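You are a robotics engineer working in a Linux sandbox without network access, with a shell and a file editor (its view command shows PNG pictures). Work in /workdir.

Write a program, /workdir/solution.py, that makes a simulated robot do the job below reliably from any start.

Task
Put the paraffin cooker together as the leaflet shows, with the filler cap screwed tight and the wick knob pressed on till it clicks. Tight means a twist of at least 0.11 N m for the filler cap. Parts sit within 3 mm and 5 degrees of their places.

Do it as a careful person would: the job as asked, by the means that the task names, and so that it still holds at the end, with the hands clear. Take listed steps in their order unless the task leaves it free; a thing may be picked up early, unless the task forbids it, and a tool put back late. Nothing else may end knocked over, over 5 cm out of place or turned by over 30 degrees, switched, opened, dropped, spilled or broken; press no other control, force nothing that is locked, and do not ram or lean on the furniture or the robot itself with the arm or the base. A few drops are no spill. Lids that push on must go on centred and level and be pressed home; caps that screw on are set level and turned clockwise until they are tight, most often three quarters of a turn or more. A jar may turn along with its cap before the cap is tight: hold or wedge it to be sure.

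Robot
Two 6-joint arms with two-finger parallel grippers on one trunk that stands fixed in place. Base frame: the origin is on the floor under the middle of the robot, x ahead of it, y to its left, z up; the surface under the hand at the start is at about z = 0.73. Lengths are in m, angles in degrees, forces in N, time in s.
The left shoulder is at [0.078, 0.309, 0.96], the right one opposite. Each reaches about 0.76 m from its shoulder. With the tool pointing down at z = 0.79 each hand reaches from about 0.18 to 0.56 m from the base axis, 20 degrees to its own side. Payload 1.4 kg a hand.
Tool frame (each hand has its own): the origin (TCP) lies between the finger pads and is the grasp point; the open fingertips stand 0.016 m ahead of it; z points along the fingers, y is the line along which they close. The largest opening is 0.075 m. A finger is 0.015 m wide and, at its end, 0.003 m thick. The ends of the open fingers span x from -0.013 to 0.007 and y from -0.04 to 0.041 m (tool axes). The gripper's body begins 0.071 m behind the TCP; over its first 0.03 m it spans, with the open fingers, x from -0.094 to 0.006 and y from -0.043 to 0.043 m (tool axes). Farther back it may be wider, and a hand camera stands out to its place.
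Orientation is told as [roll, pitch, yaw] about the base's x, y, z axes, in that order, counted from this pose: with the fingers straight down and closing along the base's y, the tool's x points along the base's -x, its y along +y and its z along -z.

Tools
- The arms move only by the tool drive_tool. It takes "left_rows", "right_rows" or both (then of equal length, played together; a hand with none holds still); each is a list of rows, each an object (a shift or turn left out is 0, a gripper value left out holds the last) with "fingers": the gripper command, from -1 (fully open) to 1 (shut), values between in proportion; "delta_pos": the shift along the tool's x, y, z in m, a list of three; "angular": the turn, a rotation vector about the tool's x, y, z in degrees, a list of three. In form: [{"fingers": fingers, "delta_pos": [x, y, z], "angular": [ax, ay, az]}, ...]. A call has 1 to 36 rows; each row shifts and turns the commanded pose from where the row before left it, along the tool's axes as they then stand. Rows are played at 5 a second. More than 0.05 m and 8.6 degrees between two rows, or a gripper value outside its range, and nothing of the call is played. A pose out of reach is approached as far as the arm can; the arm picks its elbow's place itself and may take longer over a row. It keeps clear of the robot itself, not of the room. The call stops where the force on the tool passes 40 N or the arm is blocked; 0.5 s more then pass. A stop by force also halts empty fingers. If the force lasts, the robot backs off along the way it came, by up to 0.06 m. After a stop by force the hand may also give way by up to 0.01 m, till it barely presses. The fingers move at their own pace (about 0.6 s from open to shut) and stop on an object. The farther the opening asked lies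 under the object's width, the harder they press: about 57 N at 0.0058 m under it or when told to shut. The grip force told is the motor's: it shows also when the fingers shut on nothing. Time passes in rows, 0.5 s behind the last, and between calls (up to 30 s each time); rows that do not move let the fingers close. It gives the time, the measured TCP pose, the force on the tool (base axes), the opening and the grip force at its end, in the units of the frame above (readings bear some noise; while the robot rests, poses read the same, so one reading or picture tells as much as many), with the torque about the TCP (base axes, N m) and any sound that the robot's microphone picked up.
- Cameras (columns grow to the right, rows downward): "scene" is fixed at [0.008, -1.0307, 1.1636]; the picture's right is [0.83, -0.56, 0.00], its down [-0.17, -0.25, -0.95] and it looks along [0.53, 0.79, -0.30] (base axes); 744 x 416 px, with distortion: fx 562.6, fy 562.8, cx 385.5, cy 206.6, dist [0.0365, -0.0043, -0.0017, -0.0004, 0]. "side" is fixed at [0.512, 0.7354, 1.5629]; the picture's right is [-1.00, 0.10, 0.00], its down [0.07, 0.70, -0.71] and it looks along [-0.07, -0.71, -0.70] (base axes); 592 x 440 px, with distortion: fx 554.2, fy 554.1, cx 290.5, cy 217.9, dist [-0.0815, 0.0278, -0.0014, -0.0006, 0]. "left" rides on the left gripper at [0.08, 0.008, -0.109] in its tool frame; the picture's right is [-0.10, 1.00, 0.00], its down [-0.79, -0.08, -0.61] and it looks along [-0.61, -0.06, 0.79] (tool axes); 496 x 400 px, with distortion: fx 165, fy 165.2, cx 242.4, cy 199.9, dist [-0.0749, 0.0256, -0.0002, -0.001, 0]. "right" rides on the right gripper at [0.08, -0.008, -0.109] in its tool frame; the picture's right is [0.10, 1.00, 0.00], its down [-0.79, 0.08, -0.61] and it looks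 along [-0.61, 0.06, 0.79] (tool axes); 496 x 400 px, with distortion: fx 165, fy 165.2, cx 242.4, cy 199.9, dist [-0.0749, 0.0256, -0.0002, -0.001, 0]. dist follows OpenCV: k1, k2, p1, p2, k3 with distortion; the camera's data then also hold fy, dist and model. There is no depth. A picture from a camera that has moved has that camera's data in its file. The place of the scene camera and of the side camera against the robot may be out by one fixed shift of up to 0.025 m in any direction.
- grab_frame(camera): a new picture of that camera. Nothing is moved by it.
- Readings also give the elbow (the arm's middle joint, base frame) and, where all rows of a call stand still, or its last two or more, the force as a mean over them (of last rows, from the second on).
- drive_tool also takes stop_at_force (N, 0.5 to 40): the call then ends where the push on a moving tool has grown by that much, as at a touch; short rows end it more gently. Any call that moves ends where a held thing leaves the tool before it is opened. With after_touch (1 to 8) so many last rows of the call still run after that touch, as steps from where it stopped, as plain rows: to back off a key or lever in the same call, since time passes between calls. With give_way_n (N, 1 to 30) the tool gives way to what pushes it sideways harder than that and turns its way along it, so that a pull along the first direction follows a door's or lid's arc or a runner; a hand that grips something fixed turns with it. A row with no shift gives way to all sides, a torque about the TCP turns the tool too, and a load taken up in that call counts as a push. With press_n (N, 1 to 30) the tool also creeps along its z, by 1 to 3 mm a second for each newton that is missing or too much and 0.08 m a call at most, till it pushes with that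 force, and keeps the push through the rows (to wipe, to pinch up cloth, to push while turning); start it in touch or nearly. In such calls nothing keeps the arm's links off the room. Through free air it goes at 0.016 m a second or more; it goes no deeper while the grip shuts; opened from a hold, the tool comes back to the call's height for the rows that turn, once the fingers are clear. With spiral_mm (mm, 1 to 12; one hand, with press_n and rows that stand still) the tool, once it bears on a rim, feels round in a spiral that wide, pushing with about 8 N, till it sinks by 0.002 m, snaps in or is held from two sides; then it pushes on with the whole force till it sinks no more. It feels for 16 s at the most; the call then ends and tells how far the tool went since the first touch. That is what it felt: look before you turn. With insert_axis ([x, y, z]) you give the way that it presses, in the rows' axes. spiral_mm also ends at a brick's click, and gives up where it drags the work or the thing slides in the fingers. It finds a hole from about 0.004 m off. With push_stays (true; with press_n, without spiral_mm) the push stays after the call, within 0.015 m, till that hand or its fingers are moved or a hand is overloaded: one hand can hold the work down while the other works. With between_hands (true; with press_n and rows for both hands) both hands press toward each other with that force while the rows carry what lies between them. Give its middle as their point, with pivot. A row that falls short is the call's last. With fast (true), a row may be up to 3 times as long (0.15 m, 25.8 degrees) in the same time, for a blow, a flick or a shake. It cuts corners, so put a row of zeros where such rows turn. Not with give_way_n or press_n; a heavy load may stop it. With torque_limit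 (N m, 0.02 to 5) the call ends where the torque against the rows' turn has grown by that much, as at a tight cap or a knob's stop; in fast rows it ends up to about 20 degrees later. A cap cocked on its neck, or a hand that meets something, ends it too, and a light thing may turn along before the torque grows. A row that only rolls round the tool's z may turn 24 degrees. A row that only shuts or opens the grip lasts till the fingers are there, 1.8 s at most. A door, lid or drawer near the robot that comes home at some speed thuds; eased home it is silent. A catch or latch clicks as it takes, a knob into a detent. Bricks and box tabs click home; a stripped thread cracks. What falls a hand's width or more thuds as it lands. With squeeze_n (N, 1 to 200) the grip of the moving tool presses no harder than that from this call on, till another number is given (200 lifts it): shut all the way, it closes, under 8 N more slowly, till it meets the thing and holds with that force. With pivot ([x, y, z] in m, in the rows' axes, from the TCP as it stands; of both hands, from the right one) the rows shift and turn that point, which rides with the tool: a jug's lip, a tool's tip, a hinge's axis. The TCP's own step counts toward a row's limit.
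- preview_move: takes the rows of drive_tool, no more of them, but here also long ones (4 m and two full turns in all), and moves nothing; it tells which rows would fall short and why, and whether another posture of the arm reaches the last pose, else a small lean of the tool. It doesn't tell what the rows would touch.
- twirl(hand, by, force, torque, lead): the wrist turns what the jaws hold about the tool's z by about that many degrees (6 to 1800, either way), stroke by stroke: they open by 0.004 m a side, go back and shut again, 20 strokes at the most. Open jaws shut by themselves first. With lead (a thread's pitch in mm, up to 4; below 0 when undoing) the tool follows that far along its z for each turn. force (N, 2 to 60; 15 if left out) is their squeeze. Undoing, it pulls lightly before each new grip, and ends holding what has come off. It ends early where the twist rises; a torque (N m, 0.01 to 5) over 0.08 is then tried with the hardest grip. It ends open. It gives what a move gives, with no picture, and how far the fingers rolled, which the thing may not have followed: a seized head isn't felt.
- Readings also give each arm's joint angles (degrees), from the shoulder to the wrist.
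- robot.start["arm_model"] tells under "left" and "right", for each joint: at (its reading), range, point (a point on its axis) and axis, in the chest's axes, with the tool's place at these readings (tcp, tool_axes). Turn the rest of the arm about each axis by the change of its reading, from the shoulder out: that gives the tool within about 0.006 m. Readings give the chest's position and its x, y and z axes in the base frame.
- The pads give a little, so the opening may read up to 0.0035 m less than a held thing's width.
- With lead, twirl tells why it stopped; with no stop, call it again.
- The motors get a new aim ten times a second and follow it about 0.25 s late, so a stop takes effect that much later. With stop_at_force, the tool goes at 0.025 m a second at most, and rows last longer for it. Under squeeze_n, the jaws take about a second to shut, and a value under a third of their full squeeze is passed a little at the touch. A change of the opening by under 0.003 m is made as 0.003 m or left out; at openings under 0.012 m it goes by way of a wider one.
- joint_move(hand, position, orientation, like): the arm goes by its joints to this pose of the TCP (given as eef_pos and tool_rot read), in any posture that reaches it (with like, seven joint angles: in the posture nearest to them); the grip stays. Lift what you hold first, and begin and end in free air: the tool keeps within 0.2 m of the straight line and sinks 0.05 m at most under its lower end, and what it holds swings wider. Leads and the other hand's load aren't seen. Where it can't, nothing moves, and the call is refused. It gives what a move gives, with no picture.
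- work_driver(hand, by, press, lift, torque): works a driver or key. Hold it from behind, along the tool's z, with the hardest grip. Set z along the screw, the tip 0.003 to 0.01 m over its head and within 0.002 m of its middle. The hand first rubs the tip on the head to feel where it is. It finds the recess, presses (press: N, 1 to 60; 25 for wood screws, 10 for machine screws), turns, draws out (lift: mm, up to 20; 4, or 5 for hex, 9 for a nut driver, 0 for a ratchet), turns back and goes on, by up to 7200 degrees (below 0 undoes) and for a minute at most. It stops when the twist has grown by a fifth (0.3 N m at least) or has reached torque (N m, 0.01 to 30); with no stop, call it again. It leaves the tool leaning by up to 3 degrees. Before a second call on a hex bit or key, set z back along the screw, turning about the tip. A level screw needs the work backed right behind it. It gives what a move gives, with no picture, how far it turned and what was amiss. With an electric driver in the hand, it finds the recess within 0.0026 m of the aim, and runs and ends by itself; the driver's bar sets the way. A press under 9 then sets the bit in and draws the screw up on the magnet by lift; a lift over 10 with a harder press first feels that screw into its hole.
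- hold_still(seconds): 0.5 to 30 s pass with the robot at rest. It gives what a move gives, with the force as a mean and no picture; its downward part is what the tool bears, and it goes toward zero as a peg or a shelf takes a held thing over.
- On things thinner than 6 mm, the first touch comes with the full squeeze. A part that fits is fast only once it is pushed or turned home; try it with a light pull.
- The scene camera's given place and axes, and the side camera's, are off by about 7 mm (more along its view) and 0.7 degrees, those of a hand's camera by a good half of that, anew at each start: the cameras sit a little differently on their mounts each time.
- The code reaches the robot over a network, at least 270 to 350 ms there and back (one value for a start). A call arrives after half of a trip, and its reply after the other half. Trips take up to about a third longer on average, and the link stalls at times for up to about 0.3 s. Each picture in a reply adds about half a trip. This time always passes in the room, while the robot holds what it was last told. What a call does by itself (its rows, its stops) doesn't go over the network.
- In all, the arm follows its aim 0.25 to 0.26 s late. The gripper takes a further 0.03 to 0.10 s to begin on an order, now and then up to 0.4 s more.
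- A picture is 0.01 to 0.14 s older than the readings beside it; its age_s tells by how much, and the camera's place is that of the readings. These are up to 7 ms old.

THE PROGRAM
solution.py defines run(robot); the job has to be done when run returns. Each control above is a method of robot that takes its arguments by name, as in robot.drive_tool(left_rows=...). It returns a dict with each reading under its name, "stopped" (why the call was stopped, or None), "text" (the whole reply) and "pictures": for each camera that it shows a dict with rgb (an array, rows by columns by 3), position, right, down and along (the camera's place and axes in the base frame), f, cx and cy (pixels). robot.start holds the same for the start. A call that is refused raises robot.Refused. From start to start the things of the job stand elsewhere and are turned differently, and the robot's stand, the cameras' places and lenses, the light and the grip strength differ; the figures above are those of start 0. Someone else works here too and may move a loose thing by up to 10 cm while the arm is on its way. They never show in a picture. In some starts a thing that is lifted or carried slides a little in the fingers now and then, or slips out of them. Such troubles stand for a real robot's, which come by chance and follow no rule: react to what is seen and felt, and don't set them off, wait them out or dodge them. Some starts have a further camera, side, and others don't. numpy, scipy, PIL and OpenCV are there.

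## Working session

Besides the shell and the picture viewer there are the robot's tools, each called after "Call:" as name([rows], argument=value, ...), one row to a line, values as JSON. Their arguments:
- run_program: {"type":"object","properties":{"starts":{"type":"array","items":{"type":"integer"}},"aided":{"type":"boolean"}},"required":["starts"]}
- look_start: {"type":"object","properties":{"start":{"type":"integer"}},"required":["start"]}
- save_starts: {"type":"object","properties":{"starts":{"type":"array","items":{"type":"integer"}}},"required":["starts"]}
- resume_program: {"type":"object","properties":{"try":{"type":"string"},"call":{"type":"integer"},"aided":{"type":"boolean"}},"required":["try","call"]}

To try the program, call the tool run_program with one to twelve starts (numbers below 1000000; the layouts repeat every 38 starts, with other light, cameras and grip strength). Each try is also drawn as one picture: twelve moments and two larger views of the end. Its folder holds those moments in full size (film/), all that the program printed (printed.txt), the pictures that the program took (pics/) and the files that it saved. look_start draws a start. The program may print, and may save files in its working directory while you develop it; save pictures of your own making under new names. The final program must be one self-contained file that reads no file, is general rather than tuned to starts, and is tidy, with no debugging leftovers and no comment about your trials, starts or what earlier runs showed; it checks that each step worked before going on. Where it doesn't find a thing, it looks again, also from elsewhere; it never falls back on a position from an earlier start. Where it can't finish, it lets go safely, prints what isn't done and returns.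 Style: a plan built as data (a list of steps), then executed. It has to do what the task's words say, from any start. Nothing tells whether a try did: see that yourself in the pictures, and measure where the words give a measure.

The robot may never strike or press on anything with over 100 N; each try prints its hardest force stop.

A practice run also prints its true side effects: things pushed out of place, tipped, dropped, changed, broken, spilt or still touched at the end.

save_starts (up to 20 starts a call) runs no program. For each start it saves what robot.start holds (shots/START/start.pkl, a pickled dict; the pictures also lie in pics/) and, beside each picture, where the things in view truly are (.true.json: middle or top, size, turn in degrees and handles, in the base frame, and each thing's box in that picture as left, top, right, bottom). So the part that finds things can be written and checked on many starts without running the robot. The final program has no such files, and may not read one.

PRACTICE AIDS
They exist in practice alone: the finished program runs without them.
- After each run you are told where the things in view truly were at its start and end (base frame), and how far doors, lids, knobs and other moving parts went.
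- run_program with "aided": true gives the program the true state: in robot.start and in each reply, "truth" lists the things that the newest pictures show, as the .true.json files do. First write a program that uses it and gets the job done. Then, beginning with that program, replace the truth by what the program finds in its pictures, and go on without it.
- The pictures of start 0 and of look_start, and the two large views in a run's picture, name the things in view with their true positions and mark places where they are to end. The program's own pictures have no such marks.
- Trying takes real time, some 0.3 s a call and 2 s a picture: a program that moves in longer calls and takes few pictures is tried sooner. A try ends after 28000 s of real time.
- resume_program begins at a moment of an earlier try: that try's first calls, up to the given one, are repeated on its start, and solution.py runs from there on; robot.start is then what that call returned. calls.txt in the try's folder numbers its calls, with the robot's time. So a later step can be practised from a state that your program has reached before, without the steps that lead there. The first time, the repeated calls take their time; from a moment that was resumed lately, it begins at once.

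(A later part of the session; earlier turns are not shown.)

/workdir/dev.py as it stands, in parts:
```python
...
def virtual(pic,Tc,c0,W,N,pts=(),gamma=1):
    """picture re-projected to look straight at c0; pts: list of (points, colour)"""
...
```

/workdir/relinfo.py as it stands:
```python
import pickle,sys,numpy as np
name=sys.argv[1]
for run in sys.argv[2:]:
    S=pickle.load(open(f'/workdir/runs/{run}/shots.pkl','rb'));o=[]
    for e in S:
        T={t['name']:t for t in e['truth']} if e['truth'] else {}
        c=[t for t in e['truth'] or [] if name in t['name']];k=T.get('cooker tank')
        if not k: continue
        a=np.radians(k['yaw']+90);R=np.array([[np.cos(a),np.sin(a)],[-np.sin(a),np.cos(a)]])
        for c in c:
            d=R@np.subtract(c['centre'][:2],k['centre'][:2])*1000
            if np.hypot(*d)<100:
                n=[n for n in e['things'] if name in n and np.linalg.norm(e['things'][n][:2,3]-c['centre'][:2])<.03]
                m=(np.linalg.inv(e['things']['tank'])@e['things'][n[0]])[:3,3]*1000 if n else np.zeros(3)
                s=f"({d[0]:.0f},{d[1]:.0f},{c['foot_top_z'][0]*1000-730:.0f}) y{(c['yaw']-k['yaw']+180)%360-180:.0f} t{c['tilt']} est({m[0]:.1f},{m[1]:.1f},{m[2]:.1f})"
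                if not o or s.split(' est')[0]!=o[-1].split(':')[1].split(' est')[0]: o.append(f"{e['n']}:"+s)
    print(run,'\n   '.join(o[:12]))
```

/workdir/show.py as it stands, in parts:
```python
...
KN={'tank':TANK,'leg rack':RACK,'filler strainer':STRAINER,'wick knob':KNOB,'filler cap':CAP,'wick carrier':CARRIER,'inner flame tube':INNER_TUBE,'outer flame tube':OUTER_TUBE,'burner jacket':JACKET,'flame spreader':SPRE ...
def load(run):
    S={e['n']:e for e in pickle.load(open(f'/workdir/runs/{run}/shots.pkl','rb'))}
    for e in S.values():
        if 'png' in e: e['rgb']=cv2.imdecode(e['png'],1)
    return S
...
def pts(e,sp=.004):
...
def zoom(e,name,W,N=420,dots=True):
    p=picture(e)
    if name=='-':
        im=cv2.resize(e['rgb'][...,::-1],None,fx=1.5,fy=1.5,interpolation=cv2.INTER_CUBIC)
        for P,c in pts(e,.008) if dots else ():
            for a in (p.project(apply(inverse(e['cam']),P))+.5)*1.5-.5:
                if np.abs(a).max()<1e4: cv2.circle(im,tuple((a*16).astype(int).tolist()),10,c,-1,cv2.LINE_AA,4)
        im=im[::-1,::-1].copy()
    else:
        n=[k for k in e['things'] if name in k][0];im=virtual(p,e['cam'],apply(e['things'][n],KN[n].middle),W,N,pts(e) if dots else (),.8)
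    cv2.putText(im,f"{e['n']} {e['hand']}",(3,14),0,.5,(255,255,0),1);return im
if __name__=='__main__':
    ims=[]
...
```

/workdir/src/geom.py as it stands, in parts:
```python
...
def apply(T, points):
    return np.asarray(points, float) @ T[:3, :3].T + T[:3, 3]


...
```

Call:
run_program(starts=[6,8,2,36,7,37], aided=true)

```text
start 6: the program ran to its end; ended at 938 s after 429 calls; force stops 0; side effects: none; picture: runs/010_start6/film.png
truly, at the start (base frame, m): cooker tank middle [0.307, -0.109, 0.773], turned -89.0 degrees; wick carrier middle [0.208, 0.122, 0.749], turned 18.0 degrees; inner flame tube middle [0.234, -0.394, 0.772], turned -102.0 degrees; outer flame tube middle [0.238, -0.32, 0.772], turned -180.0 degrees; burner jacket middle [0.199, -0.528, 0.777], turned -10.0 degrees; flame spreader middle [0.33, -0.507, 0.744], turned -33.0 degrees; filler strainer middle [0.247, 0.033, 0.746], turned 97.0 degrees; cooker leg middle [0.31, 0.285, 0.798], turned -90.0 degrees; cooker leg middle [0.355, 0.285, 0.798], turned -90.0 degrees; cooker leg middle [0.4, 0.285, 0.798], turned -90.0 degrees; cooker leg middle [0.445, 0.285, 0.798], turned -90.0 degrees; cooker top middle [0.392, 0.129, 0.744], turned -91.0 degrees; pot stand middle [0.411, -0.336, 0.745], turned -86.0 degrees; filler cap middle [0.395, 0.326, 0.741], turned 91.0 degrees; wick knob middle [0.251, 0.211, 0.739], turned -80.0 degrees; candle pack middle [0.372, 0.398, 0.748], turned 0.0 degrees
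truly, at the end (base frame, m): cooker tank middle [0.31, -0.104, 0.773], turned -93.0 degrees; wick carrier middle [0.311, -0.104, 0.799], turned -61.0 degrees; inner flame tube middle [0.31, -0.103, 0.844], turned -17.0 degrees; outer flame tube middle [0.311, -0.104, 0.838], turned -169.0 degrees; burner jacket middle [0.311, -0.104, 0.843], turned 91.0 degrees; flame spreader middle [0.311, -0.103, 0.89], turned 52.0 degrees; filler strainer middle [0.314, -0.027, 0.802], turned 48.0 degrees; cooker leg middle [0.364, -0.164, 0.842], turned -94.0 degrees; cooker leg middle [0.251, -0.157, 0.842], turned -139.0 degrees; cooker leg middle [0.37, -0.05, 0.842], turned -138.0 degrees; cooker leg middle [0.257, -0.044, 0.842], turned -139.0 degrees; cooker top middle [0.31, -0.104, 0.907], turned -93.0 degrees; pot stand middle [0.311, -0.103, 0.923], turned -2.0 degrees; filler cap middle [0.315, -0.027, 0.81], turned -64.0 degrees; wick knob middle [0.233, -0.1, 0.81], turned -24.0 degrees; blue mailer right inner wall middle [0.257, 0.485, 0.731], turned to 0.0 degrees (shut 90.0, open 0.0)
truly, parts that move: blue mailer right inner wall turns from 90 (shut) to 0 (open) degrees: 0 at the start, 0 to 0 on the way, 0 at the end
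put in cooker top: the right hand finds no clear way; trying again
put in pot stand: the pot stand is not where it was; trying again

start 8: the program ran to its end; ended at 1190 s after 609 calls; force stops 0; side effects: ps top is still touched; picture: runs/010_start8/film.png
truly, at the start (base frame, m): cooker tank middle [0.444, -0.038, 0.773], turned -94.0 degrees; wick carrier middle [0.321, 0.352, 0.749], turned -71.0 degrees; inner flame tube middle [0.317, -0.335, 0.772], turned 22.0 degrees; outer flame tube middle [0.329, -0.231, 0.772], turned 28.0 degrees; burner jacket middle [0.529, -0.472, 0.777], turned -168.0 degrees; flame spreader middle [0.42, -0.458, 0.744], turned -5.0 degrees; filler strainer middle [0.313, 0.228, 0.746], turned 20.0 degrees; cooker leg middle [0.459, 0.335, 0.798], turned -90.0 degrees; cooker leg middle [0.504, 0.335, 0.798], turned -90.0 degrees; cooker leg middle [0.549, 0.335, 0.798], turned -90.0 degrees; cooker leg middle [0.594, 0.335, 0.798], turned -90.0 degrees; cooker top middle [0.531, 0.189, 0.744], turned -88.0 degrees; pot stand middle [0.507, -0.289, 0.745], turned -87.0 degrees; filler cap middle [0.536, 0.384, 0.741], turned -157.0 degrees; wick knob middle [0.398, 0.336, 0.739], turned -6.0 degrees; blue mailer right front ear middle [0.324, 0.603, 0.731], turned to -0.0 degrees (shut 90.0, open 0.0)
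truly, at the end (base frame, m): cooker tank middle [0.444, -0.037, 0.773], turned -94.0 degrees; wick carrier middle [0.444, -0.037, 0.799], turned -138.0 degrees; inner flame tube middle [0.444, -0.037, 0.844], turned 155.0 degrees; outer flame tube middle [0.444, -0.037, 0.838], turned 39.0 degrees; burner jacket middle [0.444, -0.036, 0.843], turned -113.0 degrees; flame spreader middle [0.444, -0.037, 0.89], turned 66.0 degrees; filler strainer middle [0.45, 0.04, 0.802], turned 16.0 degrees; cooker leg middle [0.496, -0.098, 0.842], turned -139.0 degrees; cooker leg middle [0.504, 0.015, 0.842], turned -139.0 degrees; cooker leg middle [0.383, -0.089, 0.842], turned -139.0 degrees; cooker leg middle [0.391, 0.023, 0.842], turned -139.0 degrees; cooker top middle [0.221, 0.537, 0.978], turned -10.0 degrees; pot stand middle [0.507, -0.289, 0.745], turned -87.0 degrees; filler cap middle [0.449, 0.04, 0.81], turned 49.0 degrees; wick knob middle [0.367, -0.032, 0.81], turned -41.0 degrees; blue mailer right front ear middle [0.324, 0.603, 0.731], turned to -0.0 degrees (shut 90.0, open 0.0)
truly, parts that move: blue mailer right front ear turns from 90 (shut) to 0 (open) degrees: -0 at the start, -0 to -0 on the way, -0 at the end; blue mailer right inner wall turns from 90 (shut) to 0 (open) degrees: 0 at the start, 0 to 0 on the way, 0 at the end
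put in inner flame tube: the inner flame tube does not go into its place; trying again
put in cooker top: the cooker top is not where it was; trying again
put in cooker top: the cooker top is not where it was; trying again
put in cooker top: the cooker top is not to be found; trying again
put in cooker top: the cooker top is not to be found; trying again
put in cooker top: the cooker top is not to be found; trying again
Stopped: the cooker top is not to be found. Not done: put in cooker top, put in pot stand

start 2: the program ran to its end; ended at 972 s after 488 calls; force stops 0; side effects: none; picture: runs/010_start2/film.png
truly, at the start (base frame, m): cooker tank middle [0.421, -0.006, 0.773], turned -87.0 degrees; wick carrier middle [0.311, 0.181, 0.749], turned 94.0 degrees; inner flame tube middle [0.259, -0.189, 0.772], turned -84.0 degrees; outer flame tube middle [0.263, -0.062, 0.772], turned 161.0 degrees; burner jacket middle [0.463, -0.379, 0.777], turned 177.0 degrees; flame spreader middle [0.323, -0.333, 0.744], turned -140.0 degrees; filler strainer middle [0.28, 0.235, 0.746], turned 80.0 degrees; cooker leg middle [0.41, 0.385, 0.798], turned -90.0 degrees; cooker leg middle [0.455, 0.385, 0.798], turned -90.0 degrees; cooker leg middle [0.5, 0.385, 0.798], turned -90.0 degrees; cooker leg middle [0.545, 0.385, 0.798], turned -90.0 degrees; cooker top middle [0.456, 0.225, 0.744], turned -91.0 degrees; pot stand middle [0.492, -0.217, 0.745], turned -90.0 degrees; filler cap middle [0.613, 0.421, 0.741], turned -100.0 degrees; wick knob middle [0.339, 0.447, 0.739], turned -74.0 degrees; candle pack middle [0.472, 0.498, 0.748], turned 0.0 degrees
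truly, at the end (base frame, m): cooker tank middle [0.419, -0.005, 0.773], turned -84.0 degrees; wick carrier middle [0.42, -0.005, 0.799], turned 69.0 degrees; inner flame tube middle [0.419, -0.005, 0.844], turned -83.0 degrees; outer flame tube middle [0.42, -0.005, 0.838], turned 122.0 degrees; burner jacket middle [0.42, -0.005, 0.843], turned -132.0 degrees; flame spreader middle [0.42, -0.005, 0.89], turned -75.0 degrees; filler strainer middle [0.412, 0.072, 0.802], turned 114.0 degrees; cooker leg middle [0.481, -0.055, 0.842], turned -129.0 degrees; cooker leg middle [0.369, -0.067, 0.842], turned -129.0 degrees; cooker leg middle [0.47, 0.057, 0.842], turned -129.0 degrees; cooker leg middle [0.357, 0.046, 0.842], turned -143.0 degrees; cooker top middle [0.42, -0.005, 0.907], turned -84.0 degrees; pot stand middle [0.42, -0.004, 0.923], turned -83.0 degrees; filler cap middle [0.412, 0.072, 0.811], turned -155.0 degrees; wick knob middle [0.343, -0.013, 0.81], turned -99.0 degrees; blue mailer right inner wall middle [0.357, 0.585, 0.731], turned to 0.0 degrees (shut 90.0, open 0.0)
truly, parts that move: blue mailer right inner wall turns from 90 (shut) to 0 (open) degrees: 0 at the start, 0 to 0 on the way, 0 at the end
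put in inner flame tube: the inner flame tube does not go into its place; trying again

start 36: the program ran to its end; ended at 1081 s after 528 calls; force stops 0; side effects: none; picture: runs/010_start36/film.png
truly, at the start (base frame, m): cooker tank middle [0.384, -0.058, 0.773], turned -90.0 degrees; wick carrier middle [0.53, -0.042, 0.749], turned -99.0 degrees; inner flame tube middle [0.252, -0.424, 0.772], turned -36.0 degrees; outer flame tube middle [0.249, -0.299, 0.772], turned 71.0 degrees; burner jacket middle [0.404, -0.476, 0.777], turned 35.0 degrees; flame spreader middle [0.238, -0.189, 0.744], turned 12.0 degrees; filler strainer middle [0.577, 0.277, 0.746], turned 69.0 degrees; cooker leg middle [0.359, 0.335, 0.798], turned -90.0 degrees; cooker leg middle [0.404, 0.335, 0.798], turned -90.0 degrees; cooker leg middle [0.449, 0.335, 0.798], turned -90.0 degrees; cooker leg middle [0.494, 0.335, 0.798], turned -90.0 degrees; cooker top middle [0.408, 0.166, 0.744], turned -89.0 degrees; pot stand middle [0.428, -0.278, 0.745], turned -95.0 degrees; filler cap middle [0.233, 0.303, 0.741], turned -86.0 degrees; wick knob middle [0.246, 0.374, 0.739], turned -153.0 degrees; cooker leaflet middle [0.671, -0.045, 0.863], turned -90.0 degrees
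truly, at the end (base frame, m): cooker tank middle [0.383, -0.057, 0.773], turned -91.0 degrees; wick carrier middle [0.383, -0.057, 0.799], turned -86.0 degrees; inner flame tube middle [0.383, -0.057, 0.844], turned 81.0 degrees; outer flame tube middle [0.382, -0.057, 0.838], turned 159.0 degrees; burner jacket middle [0.383, -0.056, 0.843], turned 108.0 degrees; flame spreader middle [0.384, -0.058, 0.89], turned 56.0 degrees; filler strainer middle [0.384, 0.02, 0.802], turned 20.0 degrees; cooker leg middle [0.439, -0.114, 0.842], turned -136.0 degrees; cooker leg middle [0.325, -0.112, 0.842], turned -135.0 degrees; cooker leg middle [0.441, -0.001, 0.842], turned -136.0 degrees; cooker leg middle [0.327, 0.001, 0.842], turned -136.0 degrees; cooker top middle [0.383, -0.057, 0.907], turned -91.0 degrees; pot stand middle [0.384, -0.057, 0.923], turned -91.0 degrees; filler cap middle [0.385, 0.02, 0.81], turned 127.0 degrees; wick knob middle [0.306, -0.055, 0.81], turned 146.0 degrees; blue mailer right inner wall middle [0.307, 0.535, 0.731], turned to 0.0 degrees (shut 90.0, open 0.0)
truly, parts that move: blue mailer right inner wall turns from 90 (shut) to 0 (open) degrees: 0 at the start, 0 to 0 on the way, 0 at the end
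put in cooker top: the right hand finds no clear way; trying again
put in cooker top: the right hand finds no clear way; trying again
put in cooker top: the right hand finds no clear way; trying again
put in pot stand: the pot stand is not where it was; trying again
put in pot stand: the pot stand is not where it was; trying again

start 7: the program ran to its end; ended at 1036 s after 495 calls; force stops 0; side effects: none; picture: runs/010_start7/film.png
truly, at the start (base frame, m): cooker tank middle [0.449, -0.004, 0.773], turned -89.0 degrees; wick carrier middle [0.324, 0.172, 0.749], turned -44.0 degrees; inner flame tube middle [0.635, -0.084, 0.772], turned 30.0 degrees; outer flame tube middle [0.38, -0.284, 0.772], turned -49.0 degrees; burner jacket middle [0.529, -0.383, 0.777], turned -4.0 degrees; flame spreader middle [0.323, -0.185, 0.744], turned -82.0 degrees; filler strainer middle [0.286, 0.093, 0.746], turned -172.0 degrees; cooker leg middle [0.46, 0.385, 0.798], turned -90.0 degrees; cooker leg middle [0.505, 0.385, 0.798], turned -90.0 degrees; cooker leg middle [0.55, 0.385, 0.798], turned -90.0 degrees; cooker leg middle [0.595, 0.385, 0.798], turned -90.0 degrees; cooker top middle [0.523, 0.224, 0.744], turned -86.0 degrees; pot stand middle [0.536, -0.218, 0.745], turned -91.0 degrees; filler cap middle [0.296, 0.242, 0.741], turned -77.0 degrees; wick knob middle [0.72, 0.305, 0.739], turned 154.0 degrees; blue mailer right inner wall middle [0.407, 0.585, 0.731], turned to 0.0 degrees (shut 90.0, open 0.0)
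truly, at the end (base frame, m): cooker tank middle [0.45, -0.005, 0.773], turned -86.0 degrees; wick carrier middle [0.45, -0.005, 0.799], turned -56.0 degrees; inner flame tube middle [0.45, -0.005, 0.844], turned 49.0 degrees; outer flame tube middle [0.45, -0.004, 0.838], turned -14.0 degrees; burner jacket middle [0.45, -0.004, 0.843], turned 45.0 degrees; flame spreader middle [0.45, -0.004, 0.89], turned -93.0 degrees; filler strainer middle [0.444, 0.072, 0.802], turned -139.0 degrees; cooker leg middle [0.51, -0.057, 0.842], turned -131.0 degrees; cooker leg middle [0.502, 0.056, 0.842], turned -130.0 degrees; cooker leg middle [0.398, -0.066, 0.842], turned -131.0 degrees; cooker leg middle [0.389, 0.047, 0.842], turned -145.0 degrees; cooker top middle [0.45, -0.005, 0.907], turned -86.0 degrees; pot stand middle [0.451, -0.003, 0.923], turned -85.0 degrees; filler cap middle [0.444, 0.072, 0.81], turned -87.0 degrees; wick knob middle [0.373, -0.011, 0.81], turned 157.0 degrees; blue mailer right inner wall middle [0.407, 0.585, 0.731], turned to 0.0 degrees (shut 90.0, open 0.0)
truly, parts that move: blue mailer right inner wall turns from 90 (shut) to 0 (open) degrees: 0 at the start, 0 to 0 on the way, 0 at the end
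put in wick knob: the wick knob is not where it was; trying again
put in filler cap: the filler cap is not where it was; trying again
put in cooker top: the cooker top slipped out of the fingers; trying again

start 37: the program ran to its end; ended at 259 s after 124 calls; force stops 0; side effects: none; picture: runs/010_start37/film.png
truly, at the start (base frame, m): cooker tank middle [0.372, -0.195, 0.773], turned -90.0 degrees; wick carrier middle [0.297, 0.111, 0.749], turned 25.0 degrees; inner flame tube middle [0.207, -0.305, 0.772], turned -6.0 degrees; outer flame tube middle [0.283, -0.377, 0.772], turned 172.0 degrees; burner jacket middle [0.461, -0.631, 0.777], turned -174.0 degrees; flame spreader middle [0.274, -0.472, 0.744], turned -45.0 degrees; filler strainer middle [0.236, 0.215, 0.746], turned -63.0 degrees; cooker leg middle [0.36, 0.185, 0.798], turned -90.0 degrees; cooker leg middle [0.405, 0.185, 0.798], turned -90.0 degrees; cooker leg middle [0.45, 0.185, 0.798], turned -90.0 degrees; cooker leg middle [0.495, 0.185, 0.798], turned -90.0 degrees; cooker top middle [0.46, 0.037, 0.744], turned -92.0 degrees; pot stand middle [0.444, -0.433, 0.745], turned -90.0 degrees; filler cap middle [0.513, -0.16, 0.741], turned -2.0 degrees; wick knob middle [0.202, -0.002, 0.739], turned -105.0 degrees; blue mailer right inner wall middle [0.307, 0.385, 0.731], turned to 0.0 degrees (shut 90.0, open 0.0)
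truly, at the end (base frame, m): cooker tank middle [0.372, -0.195, 0.773], turned -90.0 degrees; wick carrier middle [0.328, 0.041, 0.749], turned 27.0 degrees; inner flame tube middle [0.207, -0.305, 0.772], turned -6.0 degrees; outer flame tube middle [0.283, -0.377, 0.772], turned 172.0 degrees; burner jacket middle [0.461, -0.631, 0.777], turned -174.0 degrees; flame spreader middle [0.274, -0.472, 0.744], turned -45.0 degrees; filler strainer middle [0.372, -0.117, 0.802], turned -125.0 degrees; cooker leg middle [0.36, 0.185, 0.798], turned -90.0 degrees; cooker leg middle [0.405, 0.185, 0.798], turned -90.0 degrees; cooker leg middle [0.45, 0.185, 0.798], turned -90.0 degrees; cooker leg middle [0.495, 0.185, 0.798], turned -90.0 degrees; cooker top middle [0.46, 0.037, 0.744], turned -92.0 degrees; pot stand middle [0.444, -0.433, 0.745], turned -90.0 degrees; filler cap middle [0.513, -0.16, 0.741], turned -2.0 degrees; wick knob middle [0.202, -0.002, 0.739], turned -105.0 degrees; blue mailer right front ear middle [0.224, 0.453, 0.731], turned to -0.0 degrees (shut 90.0, open 0.0)
truly, parts that move: blue mailer right inner wall turns from 90 (shut) to 0 (open) degrees: 0 at the start, 0 to 0 on the way, 0 at the end; blue mailer right front ear turns from 90 (shut) to 0 (open) degrees: -0 at the start, -0 to -0 on the way, -0 at the end
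put in filler strainer: the wick carrier is not where it was; trying again
put in wick knob: the fingers met something on the way down to the wick knob; trying again
put in wick knob: the fingers met something on the way down to the wick knob; trying again
put in wick knob: the fingers met something on the way down to the wick knob; trying again
put in wick knob: the fingers met something on the way down to the wick knob; trying again
put in wick knob: the fingers met something on the way down to the wick knob; trying again
Stopped: the fingers met something on the way down to the wick knob. Not done: put in wick knob, click wick knob, put in filler cap, screw filler cap, put in wick carrier, put in inner flame tube, put in outer flame tube, put in burner jacket, put in flame spreader, put in leg 1, put in leg 2, put in leg 3, put in leg 4, put in cooker top, put in pot stand
```

View /workdir/runs/010_start2/film.png

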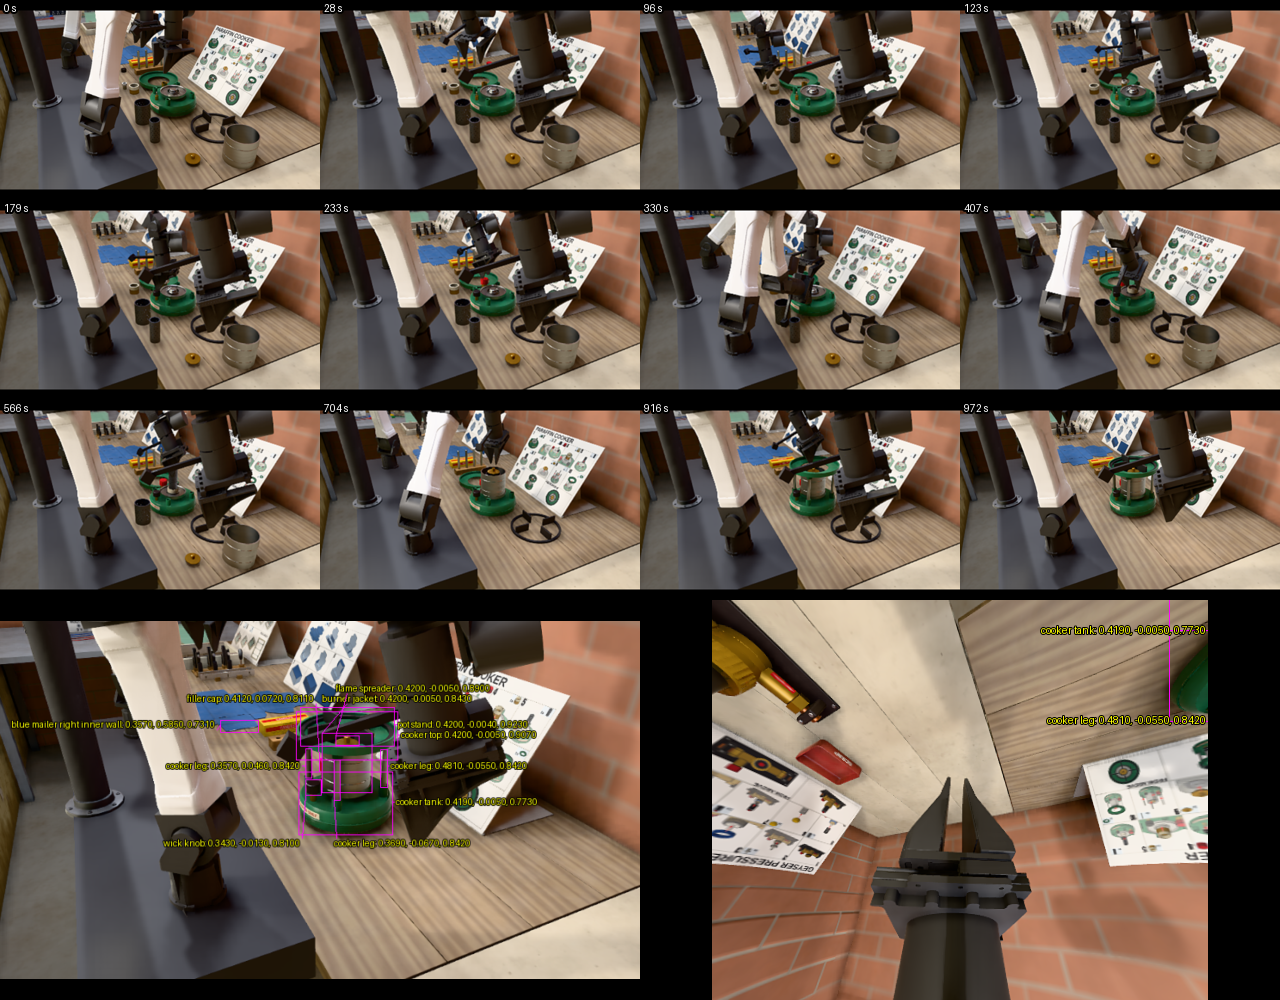

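```bash
cd /workdir; tail -qn1 runs/010*/out.txt; for r in 6 8 2 36 7; do echo "-- $r"; grep -h "twist" runs/010_start$r/out.txt | sed -E 's/.*twist (T|F)[a-z]* yaw (-?[0-9]+).*F (\[.*\]) Mz ([-0-9.]+).*/\1\2:\4/' | tr '\n' ' '; echo; done; grep -h "heard" runs/010*/out.txt | sed 's/.*heard/heard/' | sort | uniq -c; grep -h TRUE runs/010_start{6,8,2,36,7}/out.txt | cut -d' ' -f3- | sed 's/ tank.*//' | sort | awk '{printf "%s; ", $0}' | cut -c1-6000 | sed 's/tilt 0 //g;s/TRUE //g;s/yaw [-0-9.]*//g'
```

```text
[488] END t 972 real 2181
[528] END t 1081 real 2202
[124] END t 258 real 595
[429] END t 938 real 1958
[495] END t 1036 real 2007
[609] END t 1190 real 2366
-- 6
T-119:0.03 T-119:0.04 T-120:0.03 T-119:0.06 T-119:0.02 F-59:-0.21 T-61:0.15 T-65:0.20 T-69:0.20 T-72:0.26 
-- 8
T-120:0.02 T-120:0.04 T-119:0.04 T-120:0.08 T-119:0.06 F-110:-0.11 T-112:0.21 T-116:0.15 T-118:0.16 T-118:0.23 
-- 2
T-89:0.01 T-89:0.05 T-90:0.02 T-90:0.05 T-89:0.07 F-83:-0.07 T-86:0.24 
-- 36
T-130:0.01 T-130:0.04 T-130:0.02 T-129:0.02 T-130:0.03 F-65:-0.10 T-67:0.19 T-71:0.22 T-73:0.68 
-- 7
T-90:0.06 T-89:0.01 T-89:0.02 T-89:0.05 T-90:0.06 F-85:-0.18 T-88:0.19 T-88:0.16 T-88:0.13 T-88:0.11 T-88:0.06 T-88:0.08 F28:-0.17 T26:0.14 T23:0.45 
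      5 heard: snap
      1 heard: thud | stopped in row 10 (left hand): the held thing left the tool; the commanded pose is now the measured one
burner jacket [-0.  1.] 66 ; burner jacket [-0.  1.] 66 ; burner jacket [0. 1.] 66 ; burner jacket [1. 0.] 66 ; burner jacket [1. 1.] 66 ; cooker top [0. 0.] 163 ; cooker top [0. 0.] 163 ; cooker top [0. 0.] 163 ; cooker top [0. 0.] 163 ; filler cap [ 0. 76.] 69 ; filler cap [ 0. 77.] 69 ; filler cap [ 0. 77.] 75 ; filler cap [ 0. 77.] 75 ; filler cap [ 1. 76.] 75 ; filler cap [ 1. 77.] 75 ; filler cap [-0. 77.] 69 ; filler cap [-0. 77.] 69 ; filler cap [-1. 77.] 69 ; filler cap [-1. 77.] 75 ; filler strainer [ 0. 76.] 56 ; filler strainer [ 0. 76.] 56 ; filler strainer [ 1. 77.] 56 ; filler strainer [ 1. 77.] 56 ; filler strainer [-1. 77.] 56 ; flame spreader [ 1. -0.] 147 ; flame spreader [ 1. -1.] 147 ; flame spreader [-0.  1.] 147 ; flame spreader [0. 1.] 147 ; flame spreader [1. 1.] 147 ; inner flame tube [-0.  1.] 72 ; inner flame tube [0. 0.] 72 ; inner flame tube [0. 0.] 72 ; inner flame tube [0. 0.] 72 ; inner flame tube [0. 0.] 72 ; leg 1 [ 56. -56.] 50 ; leg 1 [ 56. -57.] 50 ; leg 1 [ 56. -57.] 50 ; leg 1 [ 57. -56.] 50 ; leg 1 [ 57. -57.] 50 ; leg 2 [-56. -56.] 50 ; leg 2 [-56. -56.] 50 ; leg 2 [-56. -56.] 50 ; leg 2 [56. 56.] 50 ; leg 2 [56. 57.] 50 ; leg 3 [-56. -57.] 50 ; leg 3 [-57. -56.] 50 ; leg 3 [57. 56.] 50 ; leg 3 [57. 56.] 50 ; leg 3 [57. 57.] 50 ; leg 4 [-56.  57.] 50 ; leg 4 [-56.  57.] 50 ; leg 4 [-56.  57.] 50 ; leg 4 [-57.  56.] 50 ; leg 4 [-57.  56.] 50 ; outer flame tube [ 1. -0.] 66 ; outer flame tube [-1. -0.] 66 ; outer flame tube [0. 0.] 66 ; outer flame tube [0. 1.] 66 ; outer flame tube [1. 0.] 66 ; pot stand [1. 0.] 178 ; pot stand [1. 1.] 178 ; pot stand [1. 1.] 178 ; pot stand [1. 2.] 178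 ; wick carrier [ 1. -0.] 50 ; wick carrier [-0. -1.] 50 ; wick carrier [0. 0.] 50 ; wick carrier [0. 0.] 50 ; wick carrier [1. 0.] 50 ; wick knob [-77.   0.] 72 ; wick knob [-77.   0.] 72 ; wick knob [-77.  -0.] 72 ; wick knob [-77.  -0.] 72 ; wick knob [-77.  -1.] 72 ; wick knob [-77.  -1.] 72 ; wick knob [-77.  -1.] 72 ; wick knob [-77.  -1.] 72 ; wick knob [-78.   1.] 72 ; wick knob [-78.   1.] 72 ; 
```

```bash
cd /workdir; cat > sec.sh <<'E'
#!/bin/bash
# sec.sh run from to [width] : log lines with call numbers in a range, compressed
awk -v a=$2 -v b=$3 '{n=substr($1,2)+0} n>=a && n<=b' runs/$1/out.txt | sed 's/the force on the tool changed by as much as was asked.*/FORCE/; s/; the commanded pose is now the measured one//; s/  */ /g; s/\[ /[/g' | cut -c1-${4:-170}
E
chmod +x sec.sh; ./sec.sh 010_start37 50 80; grep -n "PRINT\|== " runs/010_start8/out.txt | cut -c1-90 | sed -n '6,40p'
```

```text
[53] taken [19.7 -0. 34.9] lag [0.2 -0.7 -1.8] F [-0.6 -0.5 -0.6] Mz 0.04 open 21.0 strai[-3,-3,10]
[53] set_down tank [0. 76.9 0. ]
[55] look 55 right tank:448/0.61/1.8 tank~:448/0.61/1.4 strai:84/0.58/2.5 strai~:83/0.57/0.5 cap:15/0.72/0.3 carri:107/0.67/0.7 top:100/0.62/1.0
[57] lower True [-0.9 77.1 84.1] tilt [-0. 0.2] yaw -60 lag [-0.7 0.2 0.6] F [-0.2 0.6 0.2] Mz 0.02 open 20.8
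[58] look 58 right tank:435/0.60/2.0 tank~:435/0.60/0.8 strai:84/0.58/0.9 strai~:83/0.57/0.2 cap:13/0.72/0.1 carri:107/0.66/0.9 top:100/0.62/0.6
[60] SAYS stopped in row 16 (right hand): FORCE
[60] touch [1.8 77.9 55. ] tilt [-0.6 -0.2] yaw -60 lag [0. 0. 0.] F [-1.4 -0.3 0.9] Mz 0.00 open 20.8
[60] let_go [1.8 77.9 55. ] tilt [-0.6 -0.2] yaw -60 lag [0. 0. 0.] F [-1.4 -0.3 0.9] Mz 0.00 open 20.8
[64] look 64 right tank:417/0.60/0.9 tank~:417/0.60/0.8 cap:13/0.71/0.1 carri:108/0.66/1.0 top:119/0.63/0.8
[64] TRUE filler strainer [0. 78.] 56 tilt 0 yaw -35.0 tank[-5,-4,0]/-0
[64] == put in wick knob t 158 real 448
[64] take wick knob right lean 42 yaw 150 cost 7.6
[67] look 67 right knob:56/0.55/0.8 knob~:56/0.55/0.6 carri:41/0.58/0.7
[69] SAYS right hand out of reach, approached as far as the arm can: row 3 (row 3: the arm would meet the robot's body; short by 0.009 m and 0.0 degrees)
[70] SAYS right hand out of reach, approached as far as the arm can: row 1 (row 1: the arm would meet the robot's body; short by 0.003 m and 0.0 degrees)
[70] lower False z 37.4 lag [0. 0. 0.] F [1.8 -1.2 5.2] Mz 0.08 open 47.8
[70] PRINT put in wick knob: the fingers met something on the way down to the wick knob; trying again
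[74] take wick knob right lean 42 yaw 150 cost 7.2
[77] look 77 right knob:57/0.54/0.7 knob~:57/0.54/0.2 carri:34/0.58/2.0
[79] SAYS right hand out of reach, approached as far as the arm can: row 3 (row 3: the arm would meet the robot's body; short by 0.009 m and 0.0 degrees)
[80] SAYS right hand out of reach, approached as far as the arm can: row 1 (row 1: the arm would meet the robot's body; short by 0.004 m and 0.0 degrees)
[80] lower False z 36.7 lag [0. 0. 0.] F [0.4 -1.1 2. ] Mz 0.02 open 47.8
[80] PRINT put in wick knob: the fingers met something on the way down to the wick knob; trying again
78:[166] == put in wick carrier t 357 real 931
93:[187] == put in inner flame tube t 401 real 1010
148:[250] PRINT put in inner flame tube: the inner flame tube does not go into its place; 
169:[282] == put in outer flame tube t 560 real 1284
203:[325] == put in burner jacket t 633 real 1398
218:[346] == put in flame spreader t 676 real 1454
233:[367] == put in leg 1 t 714 real 1505
247:[389] == put in leg 2 t 758 real 1566
262:[409] == put in leg 3 t 797 real 1628
276:[430] == put in leg 4 t 838 real 1690
291:[451] == put in cooker top t 880 real 1759
293:[454] PRINT put in cooker top: the cooker top is not where it was; trying again
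305:[476] PRINT put in cooker top: the cooker top is not where it was; trying again
308:[509] PRINT put in cooker top: the cooker top is not to be found; trying again
320:[542] PRINT put in cooker top: the cooker top is not to be found; trying again
332:[575] PRINT put in cooker top: the cooker top is not to be found; trying again
344:[608] PRINT Stopped: the cooker top is not to be found. Not done: put in cooker top, p
```

```bash
cd /workdir; ./sec.sh 010_start8 187 215; echo ...; ./sec.sh 010_start8 262 282; echo; ./sec.sh 010_start8 451 480; python3 - <<'E'
s=open('relinfo.py').read().replace("if not k: continue","if not k or 'tank' not in e['things']: continue");open('relinfo.py','w').write(s)
E
python3 relinfo.py inner 010_start8 010_start2
```

```text
[187] look 187 left tank:395/0.66/1.4 tank~:395/0.66/1.1 outer:108/0.71/1.5 top:57/0.63/1.1
[187] TRUE wick carrier [0. 0.] 50 tilt 0 yaw -44.0 tank[-4,2,0]/-0
[187] == put in inner flame tube t 401 real 1010
[187] take inner flame tube right lean 20 yaw 315 cost 1.7
[191] look 191 right inner:149/0.53/1.2 inner~:149/0.54/0.9 outer:221/0.69/2.2 sprea:45/0.67/1.1 stand:202/0.50/2.5
[193] lower True z 68.1 lag [-0.3 -0.1 0.5] F [-0.7 -0.5 0.6] Mz 0.03 open 54.0
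[194] look 194 right inner:169/0.58/1.1 inner~:171/0.58/1.1 outer:200/0.69/0.6 sprea:29/0.61/0.5 stand:146/0.50/1.8
[197] taken [20.8 0. 64.8] lag [-0.2 -0.3 -0.2] F [1. 0. -1.2] Mz -0.02 open 34.6 inner[-4,-2,12]
[197] set_down tank [0. 0. 0.]
[199] look 199 right tank:306/0.65/2.0 tank~:306/0.65/1.2 inner:133/0.53/0.9 inner~:157/0.47/3.3 stand:45/0.59/2.8
[201] lower True [0.8 -1.4 91. ] tilt [0.1 0.3] yaw 90 lag [0.7 -0.9 -1.7] F [2.5 1.2 -0.8] Mz 0.04 open 34.6
[202] look 202 right tank:309/0.65/1.5 tank~:309/0.65/1.4 inner:133/0.56/1.5 inner~:132/0.56/0.7 stand:42/0.60/0.7
[204] SAYS stopped in row 6 (right hand): FORCE
[204] touch [1.1 -0.5 88.7] tilt [-0. 0.1] yaw 90 lag [0. 0. 0.] F [-0.2 -0.9 0.4] Mz 0.03 open 34.6
[204] rim [1.2 0.1 88. ] tilt [-0. 0.1] yaw 90 lag [0. 0. 0.] F [-0.2 -0.9 0.4] Mz 0.03 open 34.6
[206] lower True [0.6 -0.7 92.5] tilt [-0. 0.2] yaw 90 lag [0.3 -0.2 -0.2] F [-1.9 -1.6 -0.5] Mz -0.03 open 34.6
[207] look 207 right tank:304/0.66/1.3 tank~:303/0.66/1.0 inner:134/0.54/2.9 inner~:137/0.54/1.3 stand:38/0.61/0.3
[209] SAYS stopped in row 6 (right hand): FORCE
[210] SAYS stopped in row 5 (right hand): FORCE
[210] touch [-0.9 0.3 88.3] tilt [-0.2 -0.2] yaw 90 lag [0. 0. 0.] F [-1.1 -0.6 0.5] Mz 0.02 open 34.6
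[210] rim [-1. 0.6 88. ] tilt [-0.2 -0.2] yaw 90 lag [0. 0. 0.] F [-1.1 -0.6 0.5] Mz 0.02 open 34.6
[212] lower True [-0.1 0.6 94. ] tilt [0.3 0.1] yaw 90 lag [0.2 0.4 0.5] F [-2.2 -0.3 -1. ] Mz 0.02 open 34.6
[213] look 213 right tank:302/0.66/3.3 tank~:301/0.66/1.0 inner:133/0.56/1.3 inner~:154/0.50/2.2 stand:31/0.62/2.8
[215] SAYS stopped in row 6 (right hand): FORCE
...
[265] look 265 left inner:154/0.63/0.7 inner~:154/0.63/0.5 tank:125/0.66/0.8 top:120/0.69/0.7
[267] lower True z 67.6 lag [-0.5 0.6 0.5] F [-0.1 0.7 1.5] Mz -0.01 open 52.9
[268] look 268 left inner:169/0.67/1.0 inner~:169/0.67/1.0 tank:60/0.62/0.4 top:120/0.67/0.5
[271] taken [33.9 -0.2 57.7] lag [0.1 0.9 -1.8] F [0.4 0.2 -1.1] Mz 0.00 open 34.6 inner[-4,2,10]
[271] set_down tank [0. 0. 0.]
[273] look 273 left tank:275/0.67/2.2 tank~:275/0.68/0.8 inner:132/0.70/1.7 inner~:157/0.60/4.5 outer:120/0.71/1.9 top:45/0.63/0.6
[275] lower True [-0.8 -0.1 93.6] tilt [0.1 0. ] yaw 135 lag [-0.5 -0. 0.5] F [0.3 0.6 -1.1] Mz 0.01 open 34.6
[276] look 276 left tank:282/0.66/1.1 tank~:282/0.67/0.7 inner:132/0.69/0.6 inner~:135/0.63/2.6 outer:124/0.72/1.6 top:47/0.64/0.3
[278] touch [0.5 -0.1 71.7] tilt [-0.2 0.1] yaw 135 lag [0.3 -0. 4.6] F [-1.6 1.5 8.1] Mz -0.02 open 34.6
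[278] let_go [0.5 -0.1 71.7] tilt [-0.2 0.1] yaw 135 lag [0.3 -0. 4.6] F [-1.6 1.5 8.1] Mz -0.02 open 34.6
[282] look 282 left tank:244/0.69/0.8 tank~:244/0.69/0.8 top:41/0.64/0.4
[282] TRUE inner flame tube [0. 0.] 72 tilt 0 yaw 249.0 tank[-4,1,0]/-0
[282] == put in outer flame tube t 560 real 1284
[282] take outer flame tube right lean 20 yaw 30 cost 1.9

[451] look 451 left tank:190/0.62/1.1 tank~:190/0.62/0.6 top:53/0.64/0.8
[451] TRUE leg 4 [-57. 56.] 50 tilt 0 yaw -45.0 tank[-5,1,0]/0
[451] == put in cooker top t 880 real 1759
[451] take cooker top left lean 28 yaw 0 cost 3.3
[454] PRINT put in cooker top: the cooker top is not where it was; trying again
[454] LOOK FOR cooker top
[454] look 454 left top:134/0.00/0.5 top~:144/0.01/1.0
[461] found [0.4 0.2 0.7] top[-4,1,0]/-4
[461] take cooker top left lean 35 yaw 315 cost 3.3
[461] look 461 left top:57/0.71/0.7 top:76/0.72/0.5 top:139/0.65/1.1
[464] look 464 left top:126/0.67/0.7 top~:125/0.67/0.4 tank:70/0.57/0.9
[466] lower True z 21.1 lag [-0.4 0.2 -0. ] F [0.3 -0.3 0.6] Mz 0.00 open 61.9
[467] look 467 left top:121/0.59/1.1 top~:121/0.58/0.9
[471] taken [8.6 77. 19.9] lag [-1.8 -1.1 -0.3] F [-2.2 0.4 -2.3] Mz 0.01 open 42.5 top[-6,0,11]/-4
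[471] set_down tank [0. 0. 0.]
[473] look 473 left tank:86/0.57/2.5 tank~:81/0.63/1.0 top:116/0.61/4.7 top~:115/0.63/1.5
[476] PRINT put in cooker top: the cooker top is not where it was; trying again
[476] LOOK FOR cooker top
[476] look 476 right tank:161/0.53/1.1 tank~:153/0.53/0.8 top:109/0.26/2.9 top~:111/0.29/3.0
010_start8 199:(2,-2,101) y-159 t1 est(2.0,-1.2,102.8)
   202:(0,0,89) y-158 t1 est(-0.4,-1.0,90.8)
   207:(-0,1,92) y-158 t0 est(-1.9,-2.4,94.0)
   213:(-1,4,94) y-157 t1 est(-1.2,3.8,94.9)
   219:(-1,-0,92) y-158 t0 est(-2.0,-2.5,93.9)
   226:(-0,2,93) y-157 t1 est(-0.3,2.0,94.3)
   232:(1,0,92) y-157 t0 est(-1.8,-2.5,94.0)
   238:(-0,3,91) y-157 t2 est(-1.9,-0.8,93.1)
   245:(1,4,94) y-157 t2 est(0.9,4.0,96.0)
   273:(-3,-1,102) y-112 t0 est(-3.1,-0.6,102.8)
   276:(-2,-0,92) y-111 t1 est(-1.4,0.0,93.6)
   282:(0,0,72) y-111 t0 est(0.0,-0.0,72.0)
010_start2 203:(-1,-1,99) y-39 t1 est(-1.1,-0.6,99.7)
   206:(0,0,93) y-40 t1 est(-0.0,0.1,93.3)
   212:(-1,-1,90) y-41 t3 est(-2.5,-1.8,91.9)
   218:(0,1,91) y-41 t1 est(-2.2,-1.2,92.7)
   224:(1,2,92) y-41 t1 est(1.1,1.3,93.5)
   230:(1,-0,92) y-41 t0 est(-2.2,-2.1,93.5)
   237:(4,-1,92) y-42 t1 est(3.7,-1.4,93.3)
   243:(0,2,92) y-42 t0 est(-2.8,-1.5,93.6)
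   250:(3,3,94) y-42 t1 est(2.2,2.6,95.2)
   278:(-1,0,100) y1 t0 est(-2.9,1.8,102.1)
   281:(-0,-1,91) y1 t0 est(-1.3,0.1,93.7)
   287:(-2,1,90) y1 t0 est(-2.2,1.6,91.6)
```

```bash
cd /workdir; python3 show.py 4 010_start8:inner:120:202,207,213,276 010_start2:inner:120:206,212,218n,224n
```

```text
(no output)
```

View /workdir/v/a.png

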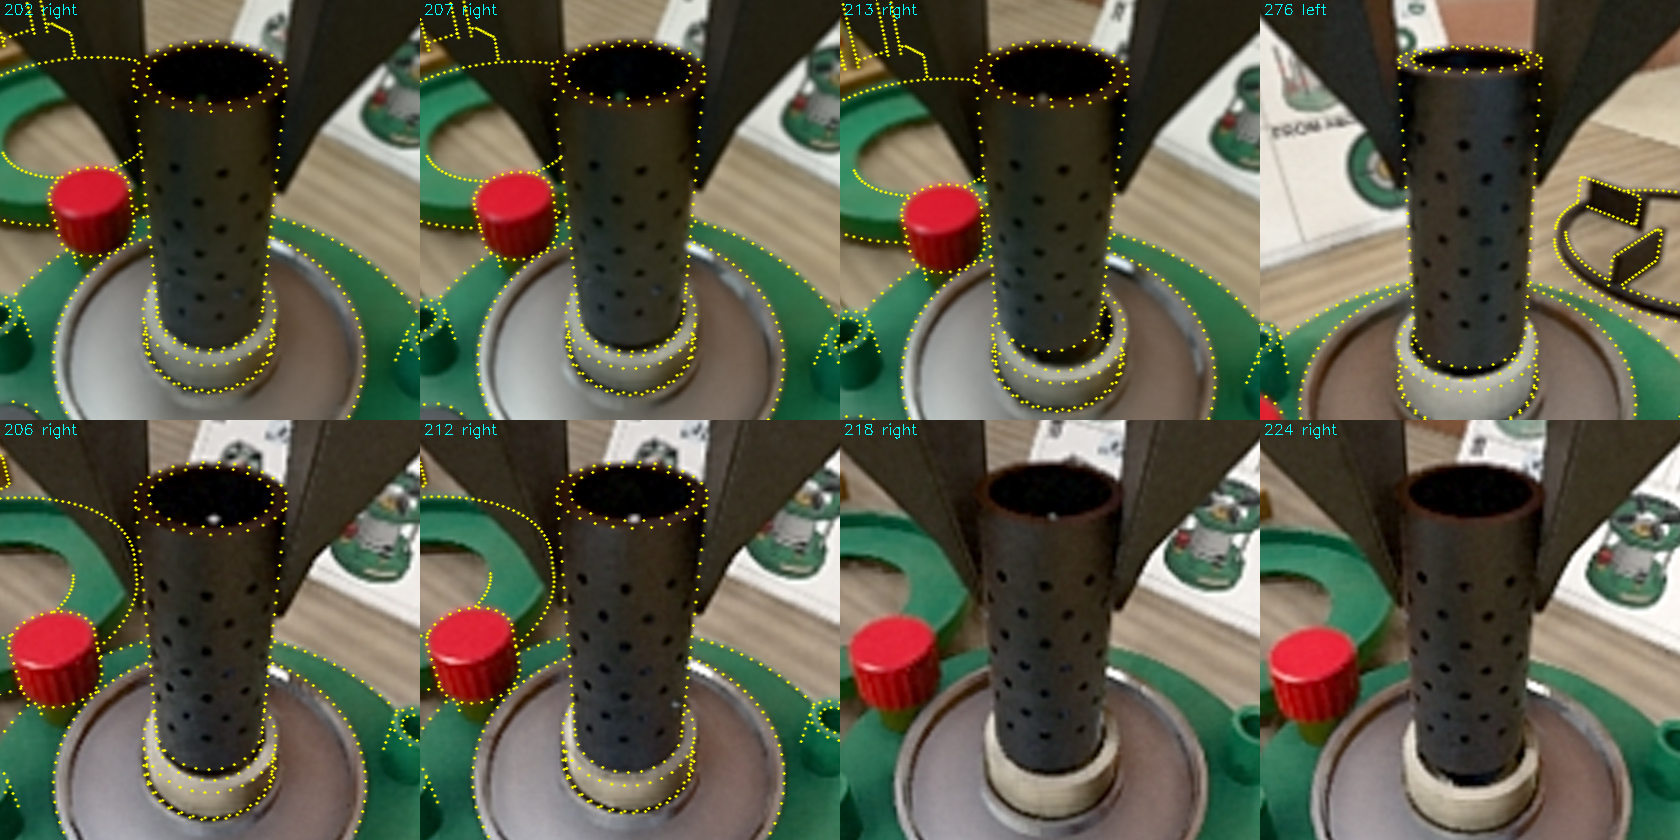

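```bash
cd /workdir; grep -n "PRINT\|cooker top\|pot stand" runs/010_start36/out.txt | cut -c1-100 | tail -22; for r in 6 2 7 36; do grep "look.*right tank.*top:.*top~" runs/010_start$r/out.txt | tail -2 | cut -c1-150; done; for r in 6 8 2 7 36; do awk '/== put in/{name=$5" "$6} / rim /{c[name]++} END{for(n in c) printf "%s:%d ", n, c[n]; print ""}' runs/010_start$r/out.txt; done
```

```text
257:[410] == put in cooker top t 838 real 1772
258:[410]  take cooker top left lean 28 yaw 345 cost 3.1
265:[423] PRINT put in cooker top: the right hand finds no clear way; trying again
273:[433]  take cooker top right lean 28 yaw 90 cost 3.2
274:[435] PRINT put in cooker top: the right hand finds no clear way; trying again
275:[435]  take cooker top left lean 20 yaw 345 cost 3.2
282:[448] PRINT put in cooker top: the right hand finds no clear way; trying again
290:[458]  take cooker top left lean 35 yaw 330 cost 3.4
303:[485]  TRUE cooker top [0. 0.] 163 tilt 0 yaw 0.0 tank[-8,0,0]/-0
304:[485] == put in pot stand t 994 real 2070
305:[485]  take pot stand right lean 20 yaw 0 cost 2.6
306:[489] PRINT put in pot stand: the pot stand is not where it was; trying again
307:[489] LOOK FOR pot stand
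310:[496]  take pot stand right lean 28 yaw 0 cost 2.7
312:[499] PRINT put in pot stand: the pot stand is not where it was; trying again
313:[499] LOOK FOR pot stand
316:[506]  take pot stand right lean 10 yaw 0 cost 2.7
330:[527]  TRUE pot stand [1. 0.] 178 tilt 0 yaw 0.0 tank[-8,0,0]/-0
[384]    look 384 right tank:129/0.63/0.8 tank~:126/0.64/0.6 top:114/0.52/1.6 top~:117/0.53/0.5 stand:121/0.50/1.7
[391]    look 391 right tank:127/0.58/1.3 tank~:128/0.57/0.7 top:114/0.52/0.4 top~:115/0.52/0.1 stand:117/0.48/1.8
[454]    look 454 right tank:96/0.57/0.7 tank~:92/0.56/0.7 top:116/0.49/1.0 top~:116/0.48/0.9 top:39/0.48/0.5
[459]    look 459 right tank:99/0.45/1.2 tank~:100/0.44/1.0 top:116/0.39/1.3 top~:116/0.37/1.3 top:44/0.40/1.1
[474]    look 474 right tank:133/0.59/2.1 tank~:132/0.59/0.8 top:86/0.60/1.6 top~:87/0.61/1.5 stand:50/0.55/1.2 top:35/0.50/0.6

inner flame:8 outer flame:3 
inner flame:9 filler cap:1 
burner jacket:1 inner flame:2 
inner flame:1 wick carrier:1 outer flame:6 
```

```bash
cd /workdir; ./sec.sh 010_start36 485 506; python3 - <<'E'
s=open('show.py').read().replace("for e in S.values():\n        if 'png'","for e in S.values():\n        if 'png'");open('show.py','w').write(s)
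E
python3 show.py 4 010_start8:top:260:476,476n 010_start2:top:260:454,454n 010_start7:top:260:459,459n 010_start36:stand:260:489,499 2>&1 | tail -1 || true
```

```text
[485] look 485 left tank:29/0.57/0.8 tank~:30/0.57/0.3
[485] TRUE cooker top [0. 0.] 163 tilt 0 yaw 0.0 tank[-8,0,0]/-0
[485] == put in pot stand t 994 real 2070
[485] take pot stand right lean 20 yaw 0 cost 2.6
[489] PRINT put in pot stand: the pot stand is not where it was; trying again
[489] LOOK FOR pot stand
[489] look 489 right stand:295/0.41/2.3 stand~:297/0.51/6.7 tank:36/0.39/1.1
[496] found [0.4 -0.3 0.7] stand[-8,-1,0]/0
[496] take pot stand right lean 28 yaw 0 cost 2.7
[496] look 496 right stand:251/0.43/2.3 stand:245/0.60/1.5 stand:212/0.61/1.7 stand:251/0.43/2.3 stand:245/0.60/1.5 stand:213/0.60/1.8 stand:255/0.43/2.0 stand:255/0.43/2
[499] PRINT put in pot stand: the pot stand is not where it was; trying again
[499] LOOK FOR pot stand
[499] look 499 right stand:311/0.40/1.8 stand~:312/0.51/6.3 tank:34/0.44/1.1
[506] found [0.4 -0.3 0.7] stand[-8,-1,0]/-0
[506] take pot stand right lean 10 yaw 0 cost 2.7
[506] look 506 right stand:253/0.42/1.5 stand:245/0.61/1.1 stand:212/0.62/1.4 stand:254/0.44/1.2 stand:245/0.61/2.1 stand:255/0.44/1.7 stand:255/0.44/1.7
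IndexError: list index out of range
```

```bash
cd /workdir; python3 - <<'E'
s=open('show.py').read()
s=s.replace("n=[k for k in e['things'] if name in k][0];im=virtual(p,e['cam'],apply(e['things'][n],KN[n].middle),W,N,pts(e) if dots else (),.8)",
"""n=[k for k in e['things'] if name in k]
        at=apply(e['things'][n[0]],KN[n[0]].middle) if n else np.array([t['centre'] for t in e['truth'] if name in t['name']][0])
        im=virtual(p,e['cam'],at,W,N,pts(e) if dots else (),.8)""")
open('show.py','w').write(s)
E
python3 show.py 4 010_start8:top:260:476n 010_start2:top:260:454,454n 010_start7:top:260:459,459n 010_start36:stand:220:489n 010_start8:stand:220:191 010_start6:top:260:384
```

```text
(no output)
```

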